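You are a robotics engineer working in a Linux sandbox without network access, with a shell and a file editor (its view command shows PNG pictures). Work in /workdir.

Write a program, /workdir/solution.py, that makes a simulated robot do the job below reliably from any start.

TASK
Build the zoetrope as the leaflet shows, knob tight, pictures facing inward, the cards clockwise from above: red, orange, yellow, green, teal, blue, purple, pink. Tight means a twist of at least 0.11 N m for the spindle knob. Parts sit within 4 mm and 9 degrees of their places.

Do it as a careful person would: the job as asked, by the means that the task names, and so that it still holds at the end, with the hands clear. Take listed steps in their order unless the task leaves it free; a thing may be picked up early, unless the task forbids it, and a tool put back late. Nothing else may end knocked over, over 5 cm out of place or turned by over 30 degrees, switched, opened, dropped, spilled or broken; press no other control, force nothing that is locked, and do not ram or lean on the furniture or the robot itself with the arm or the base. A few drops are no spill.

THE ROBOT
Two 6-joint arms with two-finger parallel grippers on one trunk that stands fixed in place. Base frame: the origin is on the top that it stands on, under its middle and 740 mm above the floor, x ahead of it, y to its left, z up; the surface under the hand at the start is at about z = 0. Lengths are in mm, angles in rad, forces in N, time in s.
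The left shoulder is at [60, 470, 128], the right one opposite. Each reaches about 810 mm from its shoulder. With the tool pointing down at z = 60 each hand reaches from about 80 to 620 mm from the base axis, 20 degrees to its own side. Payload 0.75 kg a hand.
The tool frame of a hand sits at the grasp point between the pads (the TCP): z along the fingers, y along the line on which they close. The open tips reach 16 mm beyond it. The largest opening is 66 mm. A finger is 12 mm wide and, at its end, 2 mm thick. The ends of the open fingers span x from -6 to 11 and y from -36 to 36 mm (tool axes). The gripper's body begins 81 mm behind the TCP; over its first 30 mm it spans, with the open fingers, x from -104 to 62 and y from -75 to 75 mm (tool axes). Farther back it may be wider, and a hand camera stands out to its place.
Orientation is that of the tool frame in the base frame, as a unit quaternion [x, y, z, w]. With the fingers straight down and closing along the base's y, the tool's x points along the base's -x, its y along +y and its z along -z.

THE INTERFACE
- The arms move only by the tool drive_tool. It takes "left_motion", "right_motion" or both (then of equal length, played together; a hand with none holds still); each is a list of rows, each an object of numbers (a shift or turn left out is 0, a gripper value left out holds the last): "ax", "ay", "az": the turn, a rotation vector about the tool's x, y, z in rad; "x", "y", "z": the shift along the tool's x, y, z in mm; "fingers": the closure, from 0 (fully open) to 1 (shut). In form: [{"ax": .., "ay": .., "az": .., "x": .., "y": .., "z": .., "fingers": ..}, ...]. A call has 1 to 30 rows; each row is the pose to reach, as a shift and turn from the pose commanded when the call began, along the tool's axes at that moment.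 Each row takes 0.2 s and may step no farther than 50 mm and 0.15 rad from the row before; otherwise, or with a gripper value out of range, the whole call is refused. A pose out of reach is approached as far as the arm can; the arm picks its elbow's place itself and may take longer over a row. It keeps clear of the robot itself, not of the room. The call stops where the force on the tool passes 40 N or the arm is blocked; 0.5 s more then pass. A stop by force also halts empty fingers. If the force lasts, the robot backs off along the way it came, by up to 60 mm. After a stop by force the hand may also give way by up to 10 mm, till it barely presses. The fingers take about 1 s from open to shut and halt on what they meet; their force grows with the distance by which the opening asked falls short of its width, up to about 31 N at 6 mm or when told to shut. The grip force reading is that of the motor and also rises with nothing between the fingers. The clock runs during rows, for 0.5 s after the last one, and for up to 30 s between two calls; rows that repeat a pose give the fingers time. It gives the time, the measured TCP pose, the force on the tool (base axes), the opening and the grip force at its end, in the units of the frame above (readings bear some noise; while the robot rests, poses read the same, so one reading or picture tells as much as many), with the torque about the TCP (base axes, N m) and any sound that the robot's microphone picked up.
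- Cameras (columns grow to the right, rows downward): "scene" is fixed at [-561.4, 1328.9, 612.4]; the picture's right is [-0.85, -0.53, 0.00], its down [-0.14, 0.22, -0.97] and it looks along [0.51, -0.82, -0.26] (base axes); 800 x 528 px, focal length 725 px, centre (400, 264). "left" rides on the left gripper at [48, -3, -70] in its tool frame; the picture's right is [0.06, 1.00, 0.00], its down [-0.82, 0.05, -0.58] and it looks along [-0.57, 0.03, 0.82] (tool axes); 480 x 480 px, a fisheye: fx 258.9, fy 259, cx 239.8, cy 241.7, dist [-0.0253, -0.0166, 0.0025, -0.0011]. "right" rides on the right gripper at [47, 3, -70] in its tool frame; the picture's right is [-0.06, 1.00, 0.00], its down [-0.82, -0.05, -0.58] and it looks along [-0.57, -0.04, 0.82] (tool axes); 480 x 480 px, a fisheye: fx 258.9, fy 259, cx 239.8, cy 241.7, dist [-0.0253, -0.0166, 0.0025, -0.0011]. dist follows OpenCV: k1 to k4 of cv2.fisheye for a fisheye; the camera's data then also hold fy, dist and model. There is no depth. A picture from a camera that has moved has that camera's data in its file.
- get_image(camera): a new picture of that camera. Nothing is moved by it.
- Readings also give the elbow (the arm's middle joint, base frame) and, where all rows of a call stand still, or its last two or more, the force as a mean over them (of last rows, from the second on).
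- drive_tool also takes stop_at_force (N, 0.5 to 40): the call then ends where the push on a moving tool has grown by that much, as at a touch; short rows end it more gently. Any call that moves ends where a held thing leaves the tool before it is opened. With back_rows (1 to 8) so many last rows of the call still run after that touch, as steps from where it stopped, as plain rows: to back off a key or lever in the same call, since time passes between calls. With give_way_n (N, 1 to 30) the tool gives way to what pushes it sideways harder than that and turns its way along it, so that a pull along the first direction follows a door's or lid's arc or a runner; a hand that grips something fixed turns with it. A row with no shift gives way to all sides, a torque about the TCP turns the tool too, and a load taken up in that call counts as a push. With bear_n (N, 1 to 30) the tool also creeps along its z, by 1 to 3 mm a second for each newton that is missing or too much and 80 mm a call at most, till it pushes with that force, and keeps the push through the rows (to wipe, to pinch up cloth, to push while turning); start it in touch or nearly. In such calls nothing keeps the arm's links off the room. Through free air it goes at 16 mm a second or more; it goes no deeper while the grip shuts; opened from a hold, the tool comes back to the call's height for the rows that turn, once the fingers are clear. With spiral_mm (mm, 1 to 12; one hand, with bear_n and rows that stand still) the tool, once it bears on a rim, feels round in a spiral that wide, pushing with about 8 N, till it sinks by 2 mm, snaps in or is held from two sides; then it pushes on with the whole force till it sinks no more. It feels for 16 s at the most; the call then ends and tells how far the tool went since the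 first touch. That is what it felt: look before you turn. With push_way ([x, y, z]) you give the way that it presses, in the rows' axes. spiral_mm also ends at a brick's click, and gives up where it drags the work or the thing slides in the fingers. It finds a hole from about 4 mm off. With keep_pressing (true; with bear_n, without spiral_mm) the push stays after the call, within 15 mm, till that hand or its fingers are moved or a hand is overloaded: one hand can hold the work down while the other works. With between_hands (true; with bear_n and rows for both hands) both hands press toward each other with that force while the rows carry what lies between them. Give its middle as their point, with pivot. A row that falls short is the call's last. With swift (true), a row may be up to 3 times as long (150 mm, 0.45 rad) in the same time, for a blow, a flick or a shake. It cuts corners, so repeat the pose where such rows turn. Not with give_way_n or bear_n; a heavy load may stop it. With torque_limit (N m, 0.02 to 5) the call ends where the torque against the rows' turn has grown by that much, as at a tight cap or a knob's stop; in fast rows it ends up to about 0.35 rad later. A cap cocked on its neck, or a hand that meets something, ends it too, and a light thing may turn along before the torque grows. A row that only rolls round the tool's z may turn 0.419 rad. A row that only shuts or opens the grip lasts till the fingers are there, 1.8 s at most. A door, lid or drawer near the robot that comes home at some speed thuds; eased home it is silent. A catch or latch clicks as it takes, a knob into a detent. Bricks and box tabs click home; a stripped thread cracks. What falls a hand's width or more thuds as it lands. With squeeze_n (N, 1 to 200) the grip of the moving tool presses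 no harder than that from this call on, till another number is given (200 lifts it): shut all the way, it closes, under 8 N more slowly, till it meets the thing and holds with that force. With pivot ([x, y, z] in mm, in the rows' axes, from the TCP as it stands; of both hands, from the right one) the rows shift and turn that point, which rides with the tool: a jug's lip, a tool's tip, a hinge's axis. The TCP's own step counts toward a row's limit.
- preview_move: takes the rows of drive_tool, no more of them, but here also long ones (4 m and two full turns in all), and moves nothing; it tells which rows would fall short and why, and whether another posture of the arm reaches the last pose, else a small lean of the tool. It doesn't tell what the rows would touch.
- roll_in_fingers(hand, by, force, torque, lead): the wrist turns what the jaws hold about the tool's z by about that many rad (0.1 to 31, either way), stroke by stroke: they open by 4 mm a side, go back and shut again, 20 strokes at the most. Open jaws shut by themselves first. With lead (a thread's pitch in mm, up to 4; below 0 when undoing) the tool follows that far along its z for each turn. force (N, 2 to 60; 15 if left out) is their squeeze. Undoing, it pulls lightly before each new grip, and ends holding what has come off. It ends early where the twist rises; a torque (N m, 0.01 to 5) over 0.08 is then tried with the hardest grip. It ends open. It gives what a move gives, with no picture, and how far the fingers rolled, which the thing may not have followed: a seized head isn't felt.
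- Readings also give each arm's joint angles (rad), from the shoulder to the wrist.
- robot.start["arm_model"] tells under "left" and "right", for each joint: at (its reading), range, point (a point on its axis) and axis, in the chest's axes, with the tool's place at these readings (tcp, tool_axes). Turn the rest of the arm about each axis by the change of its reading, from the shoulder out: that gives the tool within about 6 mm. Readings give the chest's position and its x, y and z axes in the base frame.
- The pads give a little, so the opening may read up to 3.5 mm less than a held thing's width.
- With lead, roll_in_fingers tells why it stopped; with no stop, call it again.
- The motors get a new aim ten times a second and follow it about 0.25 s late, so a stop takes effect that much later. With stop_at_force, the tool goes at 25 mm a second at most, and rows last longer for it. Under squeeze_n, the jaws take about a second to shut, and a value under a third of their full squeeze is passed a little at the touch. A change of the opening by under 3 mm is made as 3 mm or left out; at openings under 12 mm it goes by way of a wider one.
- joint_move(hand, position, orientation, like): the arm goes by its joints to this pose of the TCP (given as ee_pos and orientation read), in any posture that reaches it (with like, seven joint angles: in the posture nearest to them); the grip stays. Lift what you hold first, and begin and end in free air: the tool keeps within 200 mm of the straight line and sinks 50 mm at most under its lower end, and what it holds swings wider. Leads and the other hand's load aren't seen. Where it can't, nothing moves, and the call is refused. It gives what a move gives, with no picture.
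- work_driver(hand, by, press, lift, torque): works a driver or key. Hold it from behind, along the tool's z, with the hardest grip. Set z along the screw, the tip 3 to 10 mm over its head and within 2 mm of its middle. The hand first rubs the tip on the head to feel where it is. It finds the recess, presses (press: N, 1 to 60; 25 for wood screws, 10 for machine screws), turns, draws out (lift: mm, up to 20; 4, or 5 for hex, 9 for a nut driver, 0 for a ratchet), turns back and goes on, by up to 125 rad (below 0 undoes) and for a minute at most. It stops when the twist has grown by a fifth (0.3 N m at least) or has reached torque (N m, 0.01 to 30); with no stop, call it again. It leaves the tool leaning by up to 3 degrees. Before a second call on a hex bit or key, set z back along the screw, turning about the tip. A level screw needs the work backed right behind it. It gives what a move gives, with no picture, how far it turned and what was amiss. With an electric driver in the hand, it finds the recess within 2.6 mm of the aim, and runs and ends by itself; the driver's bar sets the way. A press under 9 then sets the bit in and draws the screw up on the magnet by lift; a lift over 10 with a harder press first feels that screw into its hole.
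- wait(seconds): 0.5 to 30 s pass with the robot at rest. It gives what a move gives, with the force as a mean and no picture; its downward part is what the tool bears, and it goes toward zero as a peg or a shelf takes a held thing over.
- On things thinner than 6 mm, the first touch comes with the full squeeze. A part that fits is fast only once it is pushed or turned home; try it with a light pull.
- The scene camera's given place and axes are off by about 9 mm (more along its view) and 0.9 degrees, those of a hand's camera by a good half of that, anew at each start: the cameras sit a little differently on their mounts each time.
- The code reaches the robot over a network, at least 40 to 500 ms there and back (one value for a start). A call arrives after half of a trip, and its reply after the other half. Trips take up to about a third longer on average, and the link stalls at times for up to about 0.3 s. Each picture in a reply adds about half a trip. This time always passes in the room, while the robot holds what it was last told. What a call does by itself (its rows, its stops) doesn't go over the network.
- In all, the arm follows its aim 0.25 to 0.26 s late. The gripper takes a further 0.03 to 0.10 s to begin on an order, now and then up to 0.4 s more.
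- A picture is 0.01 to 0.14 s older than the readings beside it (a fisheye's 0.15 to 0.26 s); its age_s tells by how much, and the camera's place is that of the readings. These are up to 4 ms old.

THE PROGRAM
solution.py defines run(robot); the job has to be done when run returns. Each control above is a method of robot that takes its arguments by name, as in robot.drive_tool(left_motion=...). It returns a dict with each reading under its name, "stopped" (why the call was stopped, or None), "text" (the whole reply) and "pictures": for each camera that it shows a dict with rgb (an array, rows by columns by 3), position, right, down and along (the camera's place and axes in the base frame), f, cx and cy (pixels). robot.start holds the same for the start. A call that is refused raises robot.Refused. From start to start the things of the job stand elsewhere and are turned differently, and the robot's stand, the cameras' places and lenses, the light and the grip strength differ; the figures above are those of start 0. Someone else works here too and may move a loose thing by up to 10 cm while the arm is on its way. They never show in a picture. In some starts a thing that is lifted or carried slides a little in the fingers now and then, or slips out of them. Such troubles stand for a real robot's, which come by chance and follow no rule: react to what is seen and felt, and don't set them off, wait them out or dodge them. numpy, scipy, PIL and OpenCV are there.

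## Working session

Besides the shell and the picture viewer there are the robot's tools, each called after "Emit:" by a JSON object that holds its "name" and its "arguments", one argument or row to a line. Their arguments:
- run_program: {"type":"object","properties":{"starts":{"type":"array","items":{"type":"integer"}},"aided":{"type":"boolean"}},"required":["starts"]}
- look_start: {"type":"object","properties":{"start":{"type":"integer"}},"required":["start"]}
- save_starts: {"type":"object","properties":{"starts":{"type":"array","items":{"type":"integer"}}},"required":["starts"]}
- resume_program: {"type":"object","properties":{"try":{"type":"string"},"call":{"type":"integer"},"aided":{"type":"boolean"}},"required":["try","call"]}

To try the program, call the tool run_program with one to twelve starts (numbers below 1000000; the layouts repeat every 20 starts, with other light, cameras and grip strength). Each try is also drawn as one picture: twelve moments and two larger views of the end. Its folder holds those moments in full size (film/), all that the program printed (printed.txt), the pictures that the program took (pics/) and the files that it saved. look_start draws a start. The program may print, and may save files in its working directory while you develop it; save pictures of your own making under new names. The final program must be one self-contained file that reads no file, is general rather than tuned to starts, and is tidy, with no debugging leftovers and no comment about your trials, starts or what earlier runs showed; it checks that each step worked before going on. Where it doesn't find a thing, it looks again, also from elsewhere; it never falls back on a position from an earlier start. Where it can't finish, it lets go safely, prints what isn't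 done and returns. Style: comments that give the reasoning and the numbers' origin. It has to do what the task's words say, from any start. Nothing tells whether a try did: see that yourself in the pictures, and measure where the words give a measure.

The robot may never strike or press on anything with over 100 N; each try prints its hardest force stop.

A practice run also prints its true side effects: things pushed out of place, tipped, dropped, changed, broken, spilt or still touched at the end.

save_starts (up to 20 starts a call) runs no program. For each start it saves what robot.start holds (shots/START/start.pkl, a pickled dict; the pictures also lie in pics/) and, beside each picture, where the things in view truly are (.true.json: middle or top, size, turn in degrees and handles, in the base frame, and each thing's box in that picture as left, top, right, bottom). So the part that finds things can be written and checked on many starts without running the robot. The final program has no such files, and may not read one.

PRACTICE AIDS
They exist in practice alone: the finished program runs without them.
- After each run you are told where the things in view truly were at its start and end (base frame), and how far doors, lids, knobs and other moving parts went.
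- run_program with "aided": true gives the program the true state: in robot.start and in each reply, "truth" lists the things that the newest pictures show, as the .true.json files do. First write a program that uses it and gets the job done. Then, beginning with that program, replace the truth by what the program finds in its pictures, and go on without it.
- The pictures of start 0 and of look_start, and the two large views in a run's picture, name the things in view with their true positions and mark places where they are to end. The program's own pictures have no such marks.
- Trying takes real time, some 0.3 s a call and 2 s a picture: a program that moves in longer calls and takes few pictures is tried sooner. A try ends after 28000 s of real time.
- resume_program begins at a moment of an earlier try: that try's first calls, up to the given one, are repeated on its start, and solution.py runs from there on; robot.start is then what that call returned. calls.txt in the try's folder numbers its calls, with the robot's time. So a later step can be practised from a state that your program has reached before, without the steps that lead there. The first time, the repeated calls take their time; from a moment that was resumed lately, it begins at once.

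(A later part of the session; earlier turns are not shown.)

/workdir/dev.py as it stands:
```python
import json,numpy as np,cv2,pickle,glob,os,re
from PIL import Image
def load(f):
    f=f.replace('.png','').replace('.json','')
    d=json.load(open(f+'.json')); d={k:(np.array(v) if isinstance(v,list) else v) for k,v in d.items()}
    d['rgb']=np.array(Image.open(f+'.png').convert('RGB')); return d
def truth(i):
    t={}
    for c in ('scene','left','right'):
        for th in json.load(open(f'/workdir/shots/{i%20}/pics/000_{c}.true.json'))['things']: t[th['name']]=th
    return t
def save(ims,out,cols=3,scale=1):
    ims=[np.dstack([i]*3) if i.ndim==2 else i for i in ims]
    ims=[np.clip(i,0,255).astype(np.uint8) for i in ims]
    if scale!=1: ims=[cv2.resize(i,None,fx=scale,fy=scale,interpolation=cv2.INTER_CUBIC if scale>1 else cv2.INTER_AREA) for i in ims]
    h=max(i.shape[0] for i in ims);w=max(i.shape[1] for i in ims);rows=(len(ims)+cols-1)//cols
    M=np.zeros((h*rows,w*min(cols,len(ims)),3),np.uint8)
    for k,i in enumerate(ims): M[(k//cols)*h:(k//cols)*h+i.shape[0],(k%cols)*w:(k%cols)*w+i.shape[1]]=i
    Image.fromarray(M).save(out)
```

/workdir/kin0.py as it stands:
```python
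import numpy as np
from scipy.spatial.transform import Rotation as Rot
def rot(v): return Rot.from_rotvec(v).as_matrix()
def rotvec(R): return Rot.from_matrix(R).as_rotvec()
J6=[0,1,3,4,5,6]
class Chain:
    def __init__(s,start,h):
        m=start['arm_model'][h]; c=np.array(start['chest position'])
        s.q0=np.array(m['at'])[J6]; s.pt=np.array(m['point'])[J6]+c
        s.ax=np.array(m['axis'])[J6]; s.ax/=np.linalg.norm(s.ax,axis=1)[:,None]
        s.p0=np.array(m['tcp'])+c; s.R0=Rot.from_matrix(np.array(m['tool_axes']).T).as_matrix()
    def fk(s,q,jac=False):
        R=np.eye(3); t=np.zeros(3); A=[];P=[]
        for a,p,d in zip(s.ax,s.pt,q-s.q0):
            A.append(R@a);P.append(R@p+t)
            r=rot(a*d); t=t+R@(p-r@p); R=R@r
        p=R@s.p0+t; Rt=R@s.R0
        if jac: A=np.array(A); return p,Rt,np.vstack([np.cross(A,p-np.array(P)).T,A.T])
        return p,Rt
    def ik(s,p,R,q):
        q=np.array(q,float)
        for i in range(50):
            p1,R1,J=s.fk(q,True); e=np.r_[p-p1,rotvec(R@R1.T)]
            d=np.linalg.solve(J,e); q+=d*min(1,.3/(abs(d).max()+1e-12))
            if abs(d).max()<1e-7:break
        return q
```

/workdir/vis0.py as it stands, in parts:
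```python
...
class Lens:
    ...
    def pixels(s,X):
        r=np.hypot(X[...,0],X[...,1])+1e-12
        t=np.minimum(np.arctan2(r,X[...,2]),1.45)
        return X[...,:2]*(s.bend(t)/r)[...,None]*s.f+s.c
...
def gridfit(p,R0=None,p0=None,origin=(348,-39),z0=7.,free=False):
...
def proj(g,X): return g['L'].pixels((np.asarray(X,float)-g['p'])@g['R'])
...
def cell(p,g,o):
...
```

View /workdir/v/a.png

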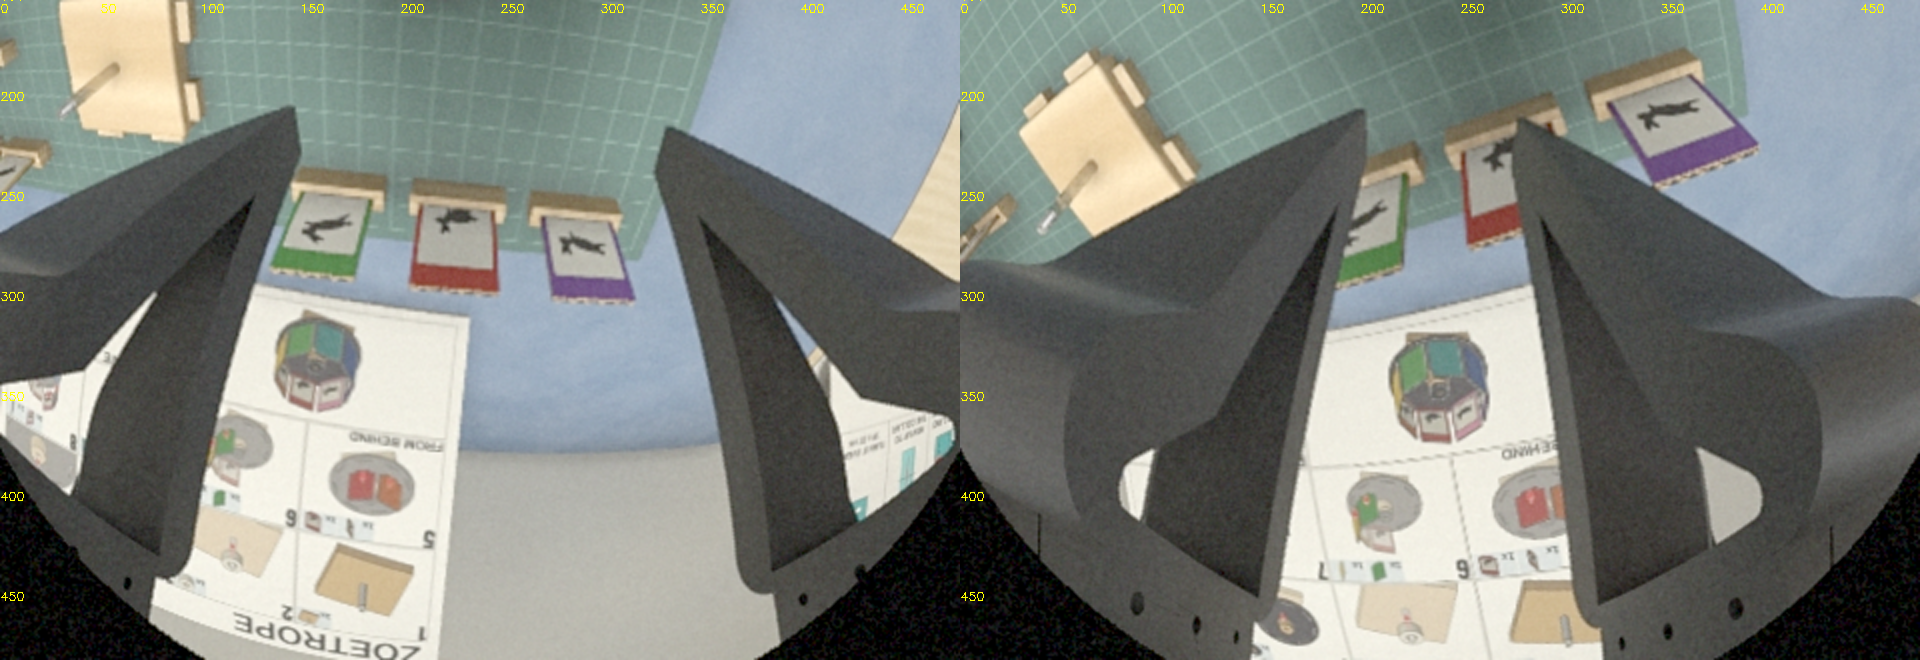

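```bash
cd /workdir; cat > fing.py <<'E'
from dev import *; from vis0 import *; from kin0 import *
np.set_printoptions(precision=2,suppress=True,linewidth=220)
ALL=pickle.load(open('all004.pkl','rb'))
NOM={'left':(np.array([47.4,-3,-70.6]),Rot.from_matrix(np.c_[[.0605,.998,0],[-.817,.05,-.574],[-.574,.035,.818]]).as_matrix()),
     'right':(np.array([47.2,2.8,-70]),Rot.from_matrix(np.c_[[-.0605,.998,0],[-.817,-.05,-.574],[-.574,-.035,.818]]).as_matrix())}
sets={}
for i in range(20):
    s=pickle.load(open(f'shots/{i}/start.pkl','rb'))
    for h in NOM: sets[i,h]=[(s['pictures'][h],s[h+'_grip_width'])]
for st,h,e,g in ALL:
    if e['r'][h+'_grip_width']<60 or len(sets[st,h])<2: sets[st,h].append((e['pic'],e['r'][h+'_grip_width']))
L=Lens(sets[0,'left'][0][0])
def px(X,h,m):
    p,R=NOM[h]; return L.pixels((X-p-m[:3])@(rot(m[3:]*1e-3)@R))
lab={(65.5,1):[(327,214.5),(322,238),(368,435),(331,215),(470,290)],(65.5,-1):[(147,203),(150,228),(95,425),(143,203),(10,262)],
     (26,1):[(279,209),(276,232),(308,452),(283,209),(425,295)],(26,-1):[(203,204),(203,228),(158,450),(199,204),(50,278)]}
m7=np.array([1,.8,7.9,3.5,4.1,-2.7])
def place(M,w,s): return (M+[0,w/2,0])*[1,s,1]
o=least_squares(lambda x:np.hstack([(px(place(x.reshape(5,3),w,s),'left',m7)-v).ravel() for (w,s),v in lab.items()]),np.array([[8,0,16],[0,0,16],[-20,0,-50],[8,2,16],[15,20,-30.]]).ravel())
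M=o.x.reshape(5,3); print(M,abs(o.fun).max())
SEG=[(0,1,np.linspace(.15,.85,8)),(1,2,np.linspace(.04,.92,24)),(3,4,np.linspace(.06,.85,16))]
def samples(M,w,h,m):
    U=[];N=[]
    for s in(1,-1):
        P=place(M,w,s)
        for a,b,t in SEG:
            X=P[a]+t[:,None]*(P[b]-P[a]); u=px(X,h,m); d=px(X+.001*(P[b]-P[a]),h,m)-u; d/=np.linalg.norm(d,axis=1)[:,None]
            n=np.c_[-d[:,1],d[:,0]]*s*(1 if a<3 else -1); U.append(u);N.append(n)
    return np.vstack(U),np.vstack(N)
def prep(p): return cv2.GaussianBlur(np.sqrt(p['rgb'].astype(np.float32)+4),(0,0),.8)
def search(im,U,N,rng):
    t=np.arange(-rng-1.5,rng+1.6,.5); q=(U[:,None]+t[None,:,None]*N[:,None]).astype(np.float32)
    v=cv2.remap(im**2,q[...,0],q[...,1],cv2.INTER_LINEAR).mean(2)
    g=(v[:,2:]-v[:,:-2]); sc=g/(v[:,:-2].clip(20))**.0; k=sc[:,2:-2].argmax(1)+2; i=np.arange(len(k))
    a,b,c=g[i,k-1],g[i,k],g[i,k+1]; off=np.clip(.5*(a-c)/np.minimum(a-2*b+c,-1e-6),-1,1)
    return U+(t[k+1]+off*.5)[:,None]*N,(b>4)&(k>2)&(k<sc.shape[1]-3)
def coarse(p,w,h):
    im=prep(p).mean(2); best=(-1e9,0)
    for dx in np.arange(-9,9.1,1.5):
      for dz in np.arange(-10,10.1,2):
        U0,N=samples(M,w,h,np.r_[dx,0,dz,0,0,0]); U1,_=samples(M,w,h,np.r_[dx,1,dz,0,0,0]); dy=np.arange(-9,9.1,1.)
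        U=U0+dy[:,None,None]*(U1-U0); f=lambda q:cv2.remap(im,q[...,0].astype(np.float32),q[...,1].astype(np.float32),cv2.INTER_LINEAR)
        sc=np.clip(f(U+3*N)-f(U-3*N),-2,2).sum(1); k=sc.argmax()
        if sc[k]>best[0]: best=(sc[k],np.r_[dx,dy[k],dz,0,0,0])
    return best[1]
K=list(sets); mount={k:coarse(*sets[k][0],k[1]) for k in K}
for it,rng in enumerate((8,5,3,2,2)):
    obs={}
    for k in K:
        obs[k]=[]
        for p,w in sets[k]:
            U,N=samples(M,w,k[1],mount[k]); Q,ok=search(prep(p),U,N,rng); obs[k].append((w,Q,ok))
    def r1(k,M,m):
        out=[]
        for w,Q,ok in obs[k]:
            U,N=samples(M,w,k[1],m); out.append(((U-Q)*N).sum(1)*ok/.5)
        return np.r_[np.hstack(out),m/[3,3,3,6,6,6]]
    M0=M.copy()
    for _ in range(3):
        n=15+6*len(K); H=np.zeros((n,n)); g=np.zeros(n); E=[]
        for j,k in enumerate(K):
            e=r1(k,M,mount[k]); J=np.stack([(r1(k,M+v[:15].reshape(5,3),mount[k]+v[15:])-e)/1e-3 for v in np.eye(21)*1e-3],1)
            W=1/(1+(e/2)**2); W[-6:]=1; idx=np.r_[:15,15+6*j:21+6*j]; H[np.ix_(idx,idx)]+=J.T@(J*W[:,None]); g[idx]+=J.T@(W*e); E.append(e[:-6])
        H[:15,:15]+=np.eye(15)*1; g[:15]+=(M-M0).ravel()*1
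        x=-np.linalg.solve(H,g); M=M+x[:15].reshape(5,3)
        for j,k in enumerate(K): mount[k]=mount[k]+x[15+6*j:21+6*j]
    E=np.hstack(E); print(it,np.median(abs(E[E!=0]))*.5,(E!=0).mean())
print(M); A=np.array(list(mount.values())); print(A.mean(0),A.std(0))
for k in K:
    if k[0] in(4,16,7): print(k,mount[k])
pickle.dump((M,mount),open('fing.pkl','wb'))
ims=[]
for k,j in(((7,'left'),0),((7,'left'),3),((16,'right'),0),((4,'right'),4)):
    p,w=sets[k][j]; im=cv2.resize((255*(p['rgb']/255)**.6).astype(np.uint8),None,fx=2,fy=2)
    for u in samples(M,w,k[1],mount[k])[0]: cv2.circle(im,tuple((u*2+1).astype(int).tolist()),1,(255,0,0),-1)
    ims.append(im[340:900])
save(ims,'v/a.png',2,.8)
E
time python3 fing.py
```

```text
[[  6.91   0.47  18.55]
 [ -3.15   0.6   18.24]
 [-23.83   6.46 -53.91]
 [  7.29   1.77  17.78]
 [ 14.02  29.43 -30.31]] 7.069447527472448
0 0.12070175155469731 0.9802083333333333
1 0.11229242904318026 0.9784226190476191
2 0.10660455036966138 0.9784226190476191
3 0.10366897634750721 0.977827380952381
4 0.1055915927917299 0.9769345238095238
[[  6.86  -0.07  15.55]
 [ -1.51  -0.1   15.55]
 [-26.45   6.94 -52.41]
 [  7.87   1.02  17.66]
 [ 17.91  23.   -32.55]]
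[-0.02  0.22  0.02 -1.12 -0.   -0.15] [3.64 2.53 5.08 5.4  6.17 5.57]
(4, 'left') [ -1.63  -3.33  -1.82 -10.68  -4.28  -1.03]
(4, 'right') [-4.92  1.61 -1.99  6.05 -3.12  7.79]
(7, 'left') [ 0.62  0.26  7.58 -0.23  6.05  0.93]
(7, 'right') [ 0.71 -2.97 -3.11  0.95 -6.    4.99]
(16, 'left') [ 1.97  2.22  2.36 -0.63  8.95  4.41]
(16, 'right') [-3.14 -3.36 -2.29  4.99 11.84  4.55]
real	0m13.488s
user	0m13.261s
sys	0m0.424s
```

View /workdir/v/a.png

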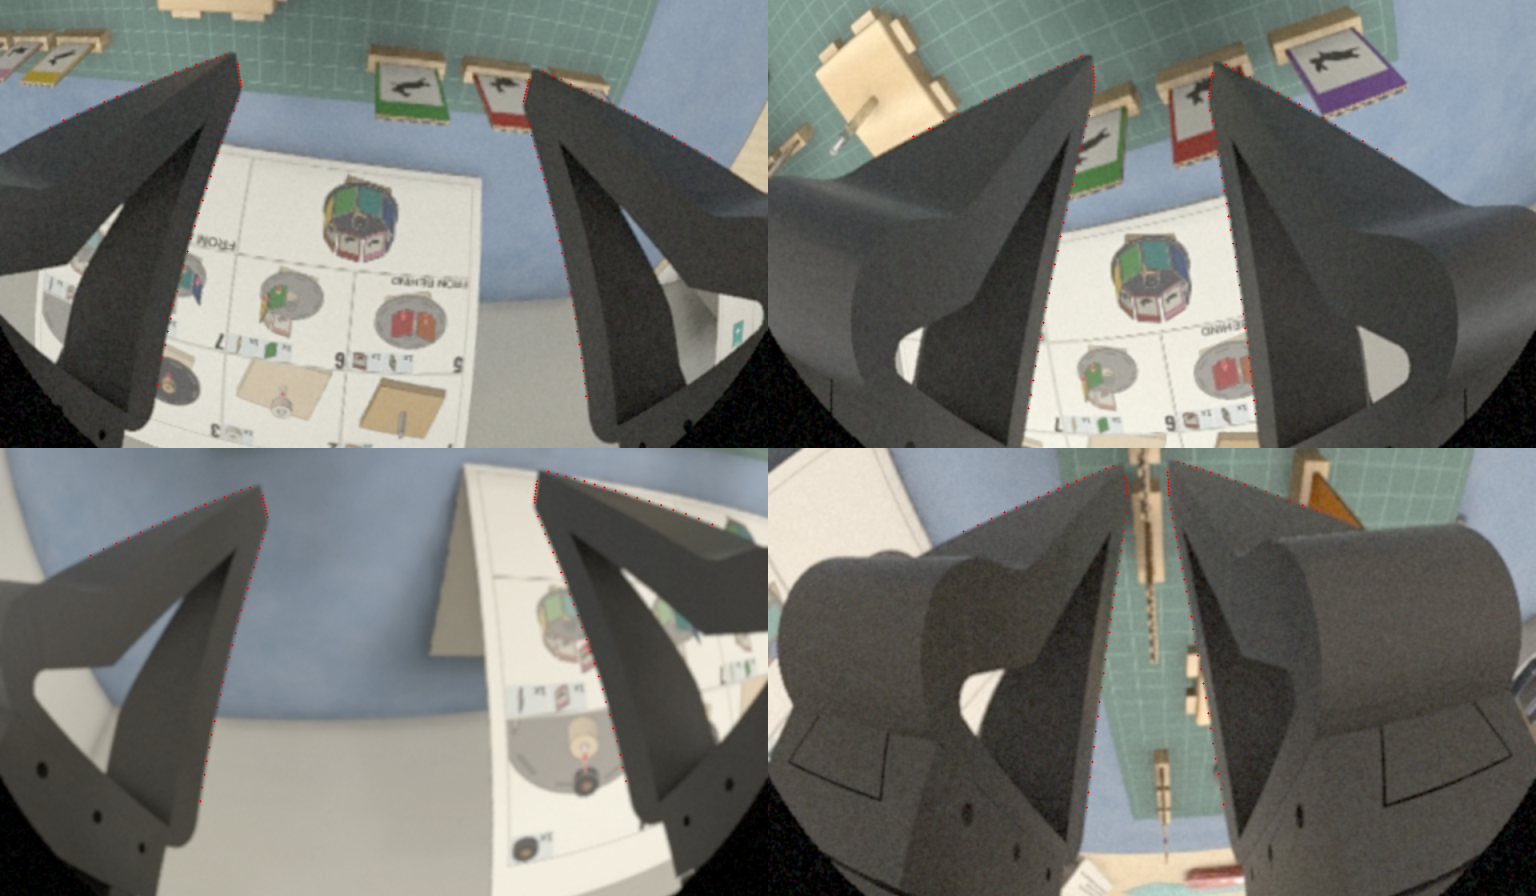

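```bash
cd /workdir; cat >> vis0.py <<'E'
def rectify(p,g,c,ex,ey,half,res,gam=.6,tick=10):
    a=np.arange(-half[0],half[0],res); b=np.arange(-half[1],half[1],res)
    X=np.array(c,float)+a[None,:,None]*np.array(ex)+b[:,None,None]*np.array(ey)
    u=proj(g,X).astype(np.float32)
    im=cv2.remap((255*(p['rgb']/255)**gam).astype(np.uint8),u[...,0],u[...,1],cv2.INTER_CUBIC)
    if tick:
      for k in range(-int(half[0]//tick)*tick,int(half[0]),tick):
        x=int((k+half[0])/res); cv2.line(im,(x,0),(x,8),(255,255,0)); cv2.putText(im,str(k),(x-8,20),0,.35,(255,255,0))
      for k in range(-int(half[1]//tick)*tick,int(half[1]),tick):
        x=int((k+half[1])/res); cv2.line(im,(0,x),(8,x),(255,255,0)); cv2.putText(im,str(k),(10,x+4),0,.35,(255,255,0))
    return im
E
cat > t7.py <<'E'
from dev import *; from vis0 import *
o=np.array([348,-49]); R='runs/003_start1/pics/'
def G(n):
    p=load(R+n); g=gridfit(p,origin=o+[0,10]); print(n,g['inl'],cell(p,g,o),g['p'].round(1)); return p,g
ims=[]
p,g=G('006_left'); ims.append(rectify(p,g,[264,150,15],[0,1,0],[1,0,0],(80,80),.25))
p,g=G('068_right'); ims.append(rectify(p,g,[358,-49,45],[0,1,0],[0,0,-1],(48,48),.15))
ims.append(rectify(p,g,[431.5,-184,49],[0,-1,0],[0,0,-1],(48,48),.15))
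ims.append(rectify(p,g,[275,-103,21],[0,1,0],[1,0,0],(24,24),.075,tick=5))
p,g=G('006_left'); ims.append(rectify(p,g,[264,150,37],[0,1,0],[1,0,0],(24,24),.075,tick=5))
p,g=G('015_left'); ims.append(rectify(p,g,[433,91,25],[0,1,0],[1,0,0],(32,32),.1,tick=5))
save(ims,'v/a.png',3)
E
python3 t7.py
```

```text
006_left 0.8575539568345324 [(np.float64(2.0), 0, 0), (np.float64(212.1), 0, 1)] [254.3 155.8 160.9]
068_right 0.9728199320498301 [(np.float64(0.1), 1, 0), (np.float64(0.2), 1, -1)] [ 244.1 -101.1  127. ]
006_left 0.8575539568345324 [(np.float64(2.0), 0, 0), (np.float64(212.1), 0, 1)] [254.3 155.8 160.9]
015_left 0.8567953785345089 [(np.float64(0.0), 0, 0), (np.float64(133.1), 0, 1)] [436.2 125.4 202.9]
```

View /workdir/v/a.png

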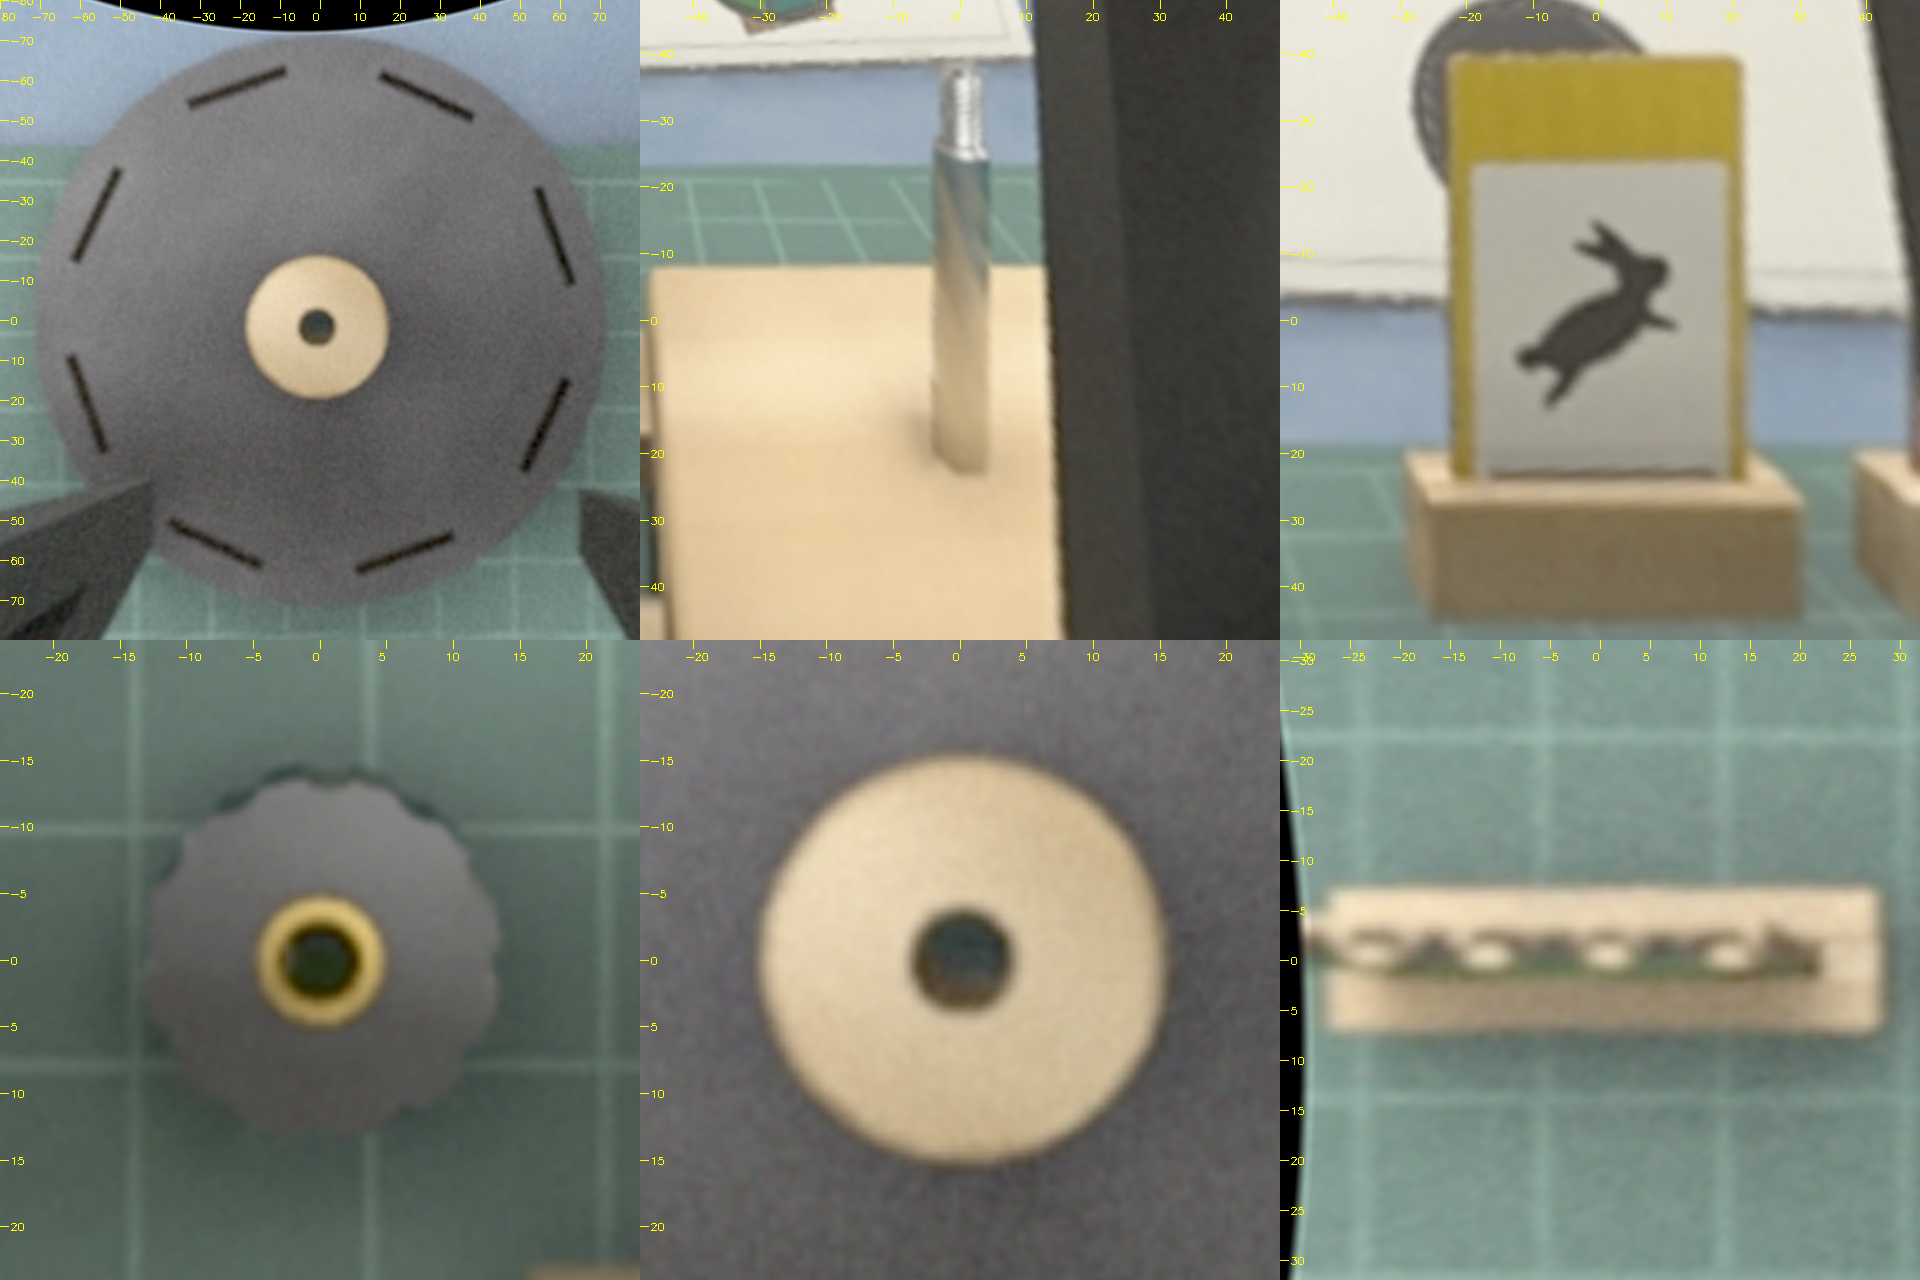

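```bash
cd /workdir
cat > t8.py <<'E'
from dev import *; from kin0 import *
np.set_printoptions(precision=2,suppress=True,linewidth=220)
import itertools
for st in (4,16,7):
  s,log=pickle.load(open(f'runs/004_start{st}/log.pkl','rb'))
  for h in('left','right'):
    ch=Chain(s,h); E=[];T=[]
    for e in log:
        if e['h']!=h: continue
        r=e['r']; q=np.array(r[h+'_joint angles'])[J6]; qc=ch.ik(e['p'],e['R'],q); J=ch.fk(q,True)[2]; J[:3]/=1000
        E.append((q-qc)*1e3); T.append(J.T@np.r_[r[h+'_ft_force'],r[h+'_torque']])
    E=np.array(E);T=np.array(T)
    F=np.array([np.r_[np.polyfit(E[:,j],T[:,j],1),np.corrcoef(E[:,j],T[:,j])[0,1]] for j in range(6)])
    print(st,h,'kp',F[:,0]*1e3,'zero at',-F[:,1]/F[:,0],'corr',F[:,2]); print('    min',E.min(0),'max',E.max(0),'tau',T.min(0),T.max(0))
E
python3 t8.py
```

```text
4 left kp [ 0.48  1.01 32.2   4.85  8.76 -0.77] zero at [-251.75 -135.69   -1.52   -8.89   28.57  -15.59] corr [ 0.01  0.02  0.27  0.21  0.05 -0.19]
    min [ -5.3   -4.74 -22.95  -9.46  -6.87 -10.  ] max [ 5.51 35.05  9.58  6.41 13.66  6.01] tau [-0.21 -0.76 -1.55 -0.1  -1.6  -0.03] [0.55 1.47 1.97 0.18 1.42 0.01]
4 right kp [ 7.29  6.76 29.09  4.57 17.2   2.06] zero at [-10.78   2.11  -0.54  -9.09   9.     1.13] corr [0.05 0.12 0.27 0.16 0.15 0.3 ]
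    min [ -4.86  -4.71 -20.29  -8.65  -6.76  -4.16] max [ 2.52 25.8  17.49  2.63 16.8   7.32] tau [-0.46 -0.73 -1.61 -0.19 -1.04 -0.05] [0.51 0.92 1.77 0.2  1.25 0.03]
16 left kp [  4.26  19.78 113.28  -5.74  41.4    0.59] zero at [-8.28 -4.88 -0.35 -0.77  3.31 12.55] corr [ 0.05  0.38  0.79 -0.21  0.35  0.11]
    min [ -4.53 -12.35 -14.18  -9.21 -16.15  -8.  ] max [ 5.78 20.25 11.6   3.84  8.34  8.21] tau [-0.29 -0.65 -1.54 -0.18 -1.25 -0.04] [0.42 1.25 1.31 0.17 0.91 0.03]
16 right kp [-10.84  15.08  86.84   5.61  -4.    -2.28] zero at [  1.58   2.49  -3.31  -8.51 -12.31   4.11] corr [-0.1   0.42  0.71  0.18 -0.02 -0.45]
    min [ -1.49 -10.56 -15.27 -15.17  -1.28  -6.26] max [ 7.28 25.93  9.21 -2.36  8.95 10.73] tau [-0.56 -0.96 -1.41 -0.18 -1.17 -0.04] [0.38 0.75 1.64 0.15 1.22 0.03]
7 left kp [  5.06  -7.56 105.6    6.25  25.58  -0.07] zero at [ -7.5   15.79  -0.14   0.61   2.28 -11.11] corr [ 0.06 -0.14  0.59  0.31  0.14 -0.01]
    min [ -5.53 -13.18 -11.45  -8.97 -13.41  -7.33] max [ 2.92 23.11 16.16  6.8  10.94  4.5 ] tau [-0.41 -0.74 -1.76 -0.17 -1.35 -0.03] [0.33 1.3  1.99 0.18 1.56 0.03]
7 right kp [ 66.23  -0.69 104.57  -9.04  -3.27   3.19] zero at [ -0.4  -57.33  -4.41  -2.21 -46.37   3.24] corr [ 0.55 -0.02  0.54 -0.21 -0.02  0.47]
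    min [ -5.92  -3.8  -17.3   -6.11  -1.42  -2.67] max [ 4.19 30.69  3.83  5.72 14.38  7.91] tau [-0.56 -0.98 -1.93 -0.22 -1.55 -0.03] [0.69 0.91 1.51 0.31 1.09 0.05]
```

```bash
cd /workdir; cat > solution.py <<'E'
import numpy as np, os, sys, pickle, time
sys.path.insert(0,'/workdir')
from kin0 import *
def down(yaw,tilt=0):
    return Rot.from_euler('z',yaw,degrees=True).as_matrix()@np.diag([-1.,1,-1])@rot([0,np.radians(tilt),0])
def run(robot):
    s=robot.start; rng=np.random.default_rng(int(s['left_ee_pos'][1]*10))
    ch={h:Chain(s,h) for h in ('left','right')}; cmd={}
    P={'left':([300,60,150],down(-150)),'right':([358,-111,135],down(0))}
    Q={}
    for h in ch:
        r=robot.joint_move(hand=h,position=[P[h][0][0],P[h][0][1]+(60 if h=='left' else -60),210],orientation=Rot.from_matrix(down(0)).as_quat().tolist())
        print(r['text'][:400]); cmd[h]=(np.array([P[h][0][0],P[h][0][1]+(60 if h=='left' else -60),210.]),down(0))
    P={'left':([300,0,150],down(-150)),'right':([358,-151,135],down(0))}
    P['left']=([327,5+30,140],down(0)); P['right']=([358,-150,140],down(0))
    log=[]
    def rows(h,poses):
        p0,R0=cmd[h]; cmd[h]=poses[-1]
        return [dict(zip(('x','y','z','ax','ay','az'),map(float,np.r_[R0.T@(p-p0),rotvec(R0.T@R)]))) for p,R in poses]
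    def drive(tag,poses):
        r=robot.drive_tool(**{h+'_motion':rows(h,poses[h]) for h in poses})
        log.append((tag,dict(cmd),r)); return r
    r=drive('go',{h:[(cmd[h][0]+(np.array(P[h][0])-cmd[h][0])*t,down(0)) for t in np.linspace(0,1,8)[1:]] for h in ch})
    Q={h:ch[h].ik(*cmd[h],np.array(r[h+'_joint angles'])[J6]) for h in ch}
    amp=np.array([.012,.03,.03,.02,.02,.02]); per=np.array([22,40,32,26,30,18])
    for i in range(1,50):
        tri=np.arcsin(np.sin(2*np.pi*i/per))/np.pi*2
        drive('ramp',{h:[ch[h].fk(Q[h]+amp*tri)] for h in ch})
    cur=amp*tri
    for i in range(30):
        new=amp*rng.uniform(-1,1,6)
        drive('ease',{h:[ch[h].fk(Q[h]+cur+(new-cur)*t) for t in(.45,.75,.9,.97,1)] for h in ch}); cur=new
    for i in range(3):
        r=robot.wait(seconds=2); log.append(('wait',dict(cmd),r))
    print(robot.preview_move(right_motion=[dict(z=-20)])['text'])
    print(robot.preview_move(right_motion=[dict(x=-500)])['text'])
    pickle.dump((s,log),open('log.pkl','wb'))
E
```

```text
(no output)
```

Emit:
{"name": "run_program", "arguments": {
  "starts": [5,13]
}}

```text
start 5: the program ran to its end; ended at 131 s after 87 calls; force stops 0; side effects: none; picture: runs/005_start5/film.png
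truly, at the start (base frame, mm): bearing collar middle [162.0, -183.0, 8.0], turned -127.0 degrees; slotted turntable middle [261.0, 179.0, 22.0], turned 140.0 degrees; red picture card middle [433.0, 161.0, 49.0], turned -90.0 degrees; orange picture card middle [348.0, -199.0, 49.0], turned -90.0 degrees; yellow picture card middle [433.0, -184.0, 49.0], turned -90.0 degrees; green picture card middle [433.0, 91.0, 49.0], turned -90.0 degrees; teal picture card middle [348.0, -284.0, 49.0], turned -90.0 degrees; blue picture card middle [433.0, -324.0, 49.0], turned -90.0 degrees; purple picture card middle [433.0, 231.0, 49.0], turned -90.0 degrees; pink picture card middle [433.0, -254.0, 49.0], turned -90.0 degrees; spindle knob middle [273.0, -118.0, 14.0], turned 104.0 degrees; spindle stand middle [358.0, -49.0, 45.0], turned -90.0 degrees; zoetrope kit board middle [348.0, -49.0, 13.0], turned -90.0 degrees; zoetrope leaflet middle [608.0, 8.0, 133.0], turned -88.0 degrees
truly, at the end (base frame, mm): bearing collar middle [162.0, -183.0, 8.0], turned -127.0 degrees; slotted turntable middle [261.0, 179.0, 22.0], turned 140.0 degrees; red picture card middle [433.0, 161.0, 49.0], turned -90.0 degrees; orange picture card middle [348.0, -199.0, 49.0], turned -90.0 degrees; yellow picture card middle [433.0, -184.0, 49.0], turned -90.0 degrees; green picture card middle [433.0, 91.0, 49.0], turned -90.0 degrees; teal picture card middle [348.0, -284.0, 49.0], turned -90.0 degrees; blue picture card middle [433.0, -324.0, 49.0], turned -90.0 degrees; purple picture card middle [433.0, 231.0, 49.0], turned -90.0 degrees; pink picture card middle [433.0, -254.0, 49.0], turned -90.0 degrees; spindle knob middle [273.0, -118.0, 14.0], turned 104.0 degrees;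 spindle stand middle [358.0, -49.0, 45.0], turned -90.0 degrees; zoetrope kit board middle [348.0, -49.0, 13.0], turned -90.0 degrees; zoetrope leaflet middle [608.0, 8.0, 133.0], turned -88.0 degrees
time_s: 1.7
left_ee_pos: [301.7, 119.5, 197.7]
left_orientation: [-0.002, 1.0, 0.014, -0.009]
left_ft_force: [2.5, -3.8, 1.1]
left_torque: [0.04, 0.01, -0.01]
left_grip_width: 65.9
left_finger_force: 0.0
left_joint angles: [0.967, 0.253, 0.0, 1.339, 0.0, 1.583, 0.969]
left_elbow: [135.0, 360.9, 404.0]
right_ee_pos: [297.1, -191.4, 291.0]
right_orientation: [-0.002, 1.0, -0.007, -0.004]
right_ft_fo
time_s: 3.1
left_ee_pos: [301.5, 119.8, 197.4]
left_orientation: [-0.001, 1.0, 0.015, -0.01]
left_ft_force: [2.9, -4.5, 1.4]
left_torque: [0.05, 0.03, -0.02]
left_grip_width: 65.9
left_finger_force: 0.1
left_joint angles: [0.967, 0.251, 0.0, 1.342, 0.0, 1.583, 0.97]
left_elbow: [135.0, 360.9, 404.0]
right_ee_pos: [357.3, -171.2, 208.1]
right_orientation: [0.0, 1.0, -0.003, -0.001]
right_ft_force: 
every row is in reach
right hand would fall short: row 1 (row 1: the arm is stretched; short by 325.0 mm and 0.0 rad; no clear posture reaches the last pose from here)

start 13: the program ran to its end; ended at 98 s after 87 calls; force stops 0; side effects: none; picture: runs/005_start13/film.png
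truly, at the start (base frame, mm): bearing collar middle [129.0, -139.0, 8.0], turned 149.0 degrees; slotted turntable middle [286.0, 173.0, 22.0], turned 139.0 degrees; red picture card middle [433.0, 161.0, 49.0], turned -90.0 degrees; orange picture card middle [348.0, -199.0, 49.0], turned -90.0 degrees; yellow picture card middle [433.0, -184.0, 49.0], turned -90.0 degrees; green picture card middle [433.0, 91.0, 49.0], turned -90.0 degrees; teal picture card middle [348.0, -284.0, 49.0], turned -90.0 degrees; blue picture card middle [433.0, -324.0, 49.0], turned -90.0 degrees; purple picture card middle [433.0, 231.0, 49.0], turned -90.0 degrees; pink picture card middle [433.0, -254.0, 49.0], turned -90.0 degrees; spindle knob middle [282.0, -26.0, 14.0], turned 12.0 degrees; spindle stand middle [358.0, -49.0, 45.0], turned -90.0 degrees; zoetrope kit board middle [348.0, -49.0, 13.0], turned -90.0 degrees; zoetrope leaflet middle [638.0, 54.0, 133.0], turned -94.0 degrees
truly, at the end (base frame, mm): slotted turntable middle [286.0, 173.0, 22.0], turned 139.0 degrees; red picture card middle [433.0, 161.0, 49.0], turned -90.0 degrees; orange picture card middle [348.0, -199.0, 49.0], turned -90.0 degrees; yellow picture card middle [433.0, -184.0, 49.0], turned -90.0 degrees; green picture card middle [433.0, 91.0, 49.0], turned -90.0 degrees; teal picture card middle [348.0, -284.0, 49.0], turned -90.0 degrees; blue picture card middle [433.0, -324.0, 49.0], turned -90.0 degrees; purple picture card middle [433.0, 231.0, 49.0], turned -90.0 degrees; pink picture card middle [433.0, -254.0, 49.0], turned -90.0 degrees; spindle knob middle [282.0, -26.0, 14.0], turned 12.0 degrees; spindle stand middle [358.0, -49.0, 45.0], turned -90.0 degrees; zoetrope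 kit board middle [348.0, -49.0, 13.0], turned -90.0 degrees; zoetrope leaflet middle [638.0, 54.0, 133.0], turned -94.0 degrees
time_s: 1.1
left_ee_pos: [301.3, 118.4, 197.6]
left_orientation: [0.002, 1.0, 0.013, -0.009]
left_ft_force: [1.8, -3.7, 1.0]
left_torque: [0.04, -0.04, -0.01]
left_grip_width: 65.9
left_finger_force: 0.0
left_joint angles: [0.969, 0.253, 0.0, 1.339, 0.0, 1.58, 0.965]
left_elbow: [135.0, 360.9, 404.0]
right_ee_pos: [303.9, -179.5, 268.3]
right_orientation: [-0.002, 1.0, -0.005, -0.003]
right_ft_for
time_s: 2.0
left_ee_pos: [301.2, 118.5, 197.7]
left_orientation: [0.001, 1.0, 0.013, -0.009]
left_ft_force: [2.3, -4.0, 1.1]
left_torque: [-0.02, -0.06, -0.01]
left_grip_width: 65.9
left_finger_force: 0.1
left_joint angles: [0.969, 0.253, 0.0, 1.34, 0.0, 1.581, 0.965]
left_elbow: [135.0, 360.9, 404.0]
right_ee_pos: [357.5, -171.7, 208.4]
right_orientation: [0.001, 1.0, -0.003, -0.003]
right_ft_for
every row is in reach
right hand would fall short: row 1 (row 1: the arm is stretched; short by 324.0 mm and 0.0 rad; no clear posture reaches the last pose from here)
```

```bash
cd /workdir; cat runs/005_start5/printed.txt | cut -c1-400; head -3 runs/005_start5/calls.txt; python3 -c "import matplotlib" ; cat > t9.py <<'E'
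from dev import *; from kin0 import *
np.set_printoptions(precision=1,suppress=True,linewidth=220)
ims=[]
for st in (5,13):
  s,log=pickle.load(open(f'runs/005_start{st}/log.pkl','rb'))
  for h in('left','right'):
    ch=Chain(s,h); C=[];Q=[]
    for tag,cmd,r in log:
        q=np.array(r[h+'_joint angles'])[J6]; Q.append(q); C.append(ch.ik(*cmd[h],q))
    C=np.array(C);Q=np.array(Q); Q=(Q-C[0])*1e3; C=(C-C[0])*1e3
    for j in range(6):
        im=np.full((300,300,3),255,np.uint8); f=lambda c,q:(int(150+c*3.5),int(150-q*3.5))
        cv2.line(im,f(-45,-45),f(45,45),(200,200,200))
        for k in range(-40,41,10): cv2.line(im,f(k,-1),f(k,1),(0,0,0));cv2.line(im,f(-1,k),f(1,k),(0,0,0))
        for i in range(1,len(log)):
            if log[i][0]=='ramp': cv2.line(im,f(C[i-1,j],Q[i-1,j]),f(C[i,j],Q[i,j]),(0,0,0))
            else: cv2.circle(im,f(C[i,j],Q[i,j]),2,(200,200,200) if abs(Q[i,j]-Q[i-1,j])<2.5 else (255,0,0) if Q[i,j]>Q[i-1,j] else (0,0,255),-1)
        ims.append(im)
    print((Q-C)[-4:])
save(ims,'v/a.png',6)
E
python3 t9.py
```

```text
time_s: 1.7
left_ee_pos: [301.7, 119.5, 197.7]
left_orientation: [-0.002, 1.0, 0.014, -0.009]
left_ft_force: [2.5, -3.8, 1.1]
left_torque: [0.04, 0.01, -0.01]
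left_grip_width: 65.9
left_finger_force: 0.0
left_joint angles: [0.967, 0.253, 0.0, 1.339, 0.0, 1.583, 0.969]
left_elbow: [135.0, 360.9, 404.0]
right_ee_pos: [297.1, -191.4, 291.0]
right_orientation: [-0.002, 1.0, -0.007, -0.004]
right_ft_fo
time_s: 3.1
left_ee_pos: [301.5, 119.8, 197.4]
left_orientation: [-0.001, 1.0, 0.015, -0.01]
left_ft_force: [2.9, -4.5, 1.4]
left_torque: [0.05, 0.03, -0.02]
left_grip_width: 65.9
left_finger_force: 0.1
left_joint angles: [0.967, 0.251, 0.0, 1.342, 0.0, 1.583, 0.97]
left_elbow: [135.0, 360.9, 404.0]
right_ee_pos: [357.3, -171.2, 208.1]
right_orientation: [0.0, 1.0, -0.003, -0.001]
right_ft_force: 
every row is in reach
right hand would fall short: row 1 (row 1: the arm is stretched; short by 325.0 mm and 0.0 rad; no clear posture reaches the last pose from here)
1 1.7 s joint_move
2 3.1 s joint_move
3 5.5 s drive_tool
[[-0.3 28.8  5.6  2.7 -3.8 -3.4]
 [-0.3 27.8  7.6  2.7 -4.8 -3.4]
 [-0.3 25.8  9.6  2.7 -4.8 -3.4]
 [-0.3 23.8  9.6  2.7 -4.8 -3.4]]
[[-2.2 26.7 -2.5  8.8 -1.6 -5.4]
 [-2.2 26.7 -0.5  8.8 -1.6 -5.4]
 [-2.2 25.7  0.5  2.8 -1.6 -5.4]
 [-2.2 23.7  2.5  2.8 -3.6 -5.4]]
[[ 1.2 31.3  8.9  1.1 -5.5 -5.2]
 [ 1.2 29.3  8.9  1.1 -5.5 -5.2]
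 [ 1.2 28.3  9.9  1.1 -5.5 -5.2]
 [ 1.2 26.3  9.9  1.1 -5.5 -5.2]]
[[ 3.6 27.2  6.1 -0.7 -3.6 -2.8]
 [ 3.6 25.2  6.1 -0.7 -3.6 -2.8]
 [ 3.6 25.2  7.1 -0.7 -3.6 -2.8]
 [ 1.6 23.2  7.1 -0.7 -3.6 -2.8]]Traceback (most recent call last):
  File "<string>", line 1, in <module>
    import matplotlib
ModuleNotFoundError: No module named 'matplotlib'
```

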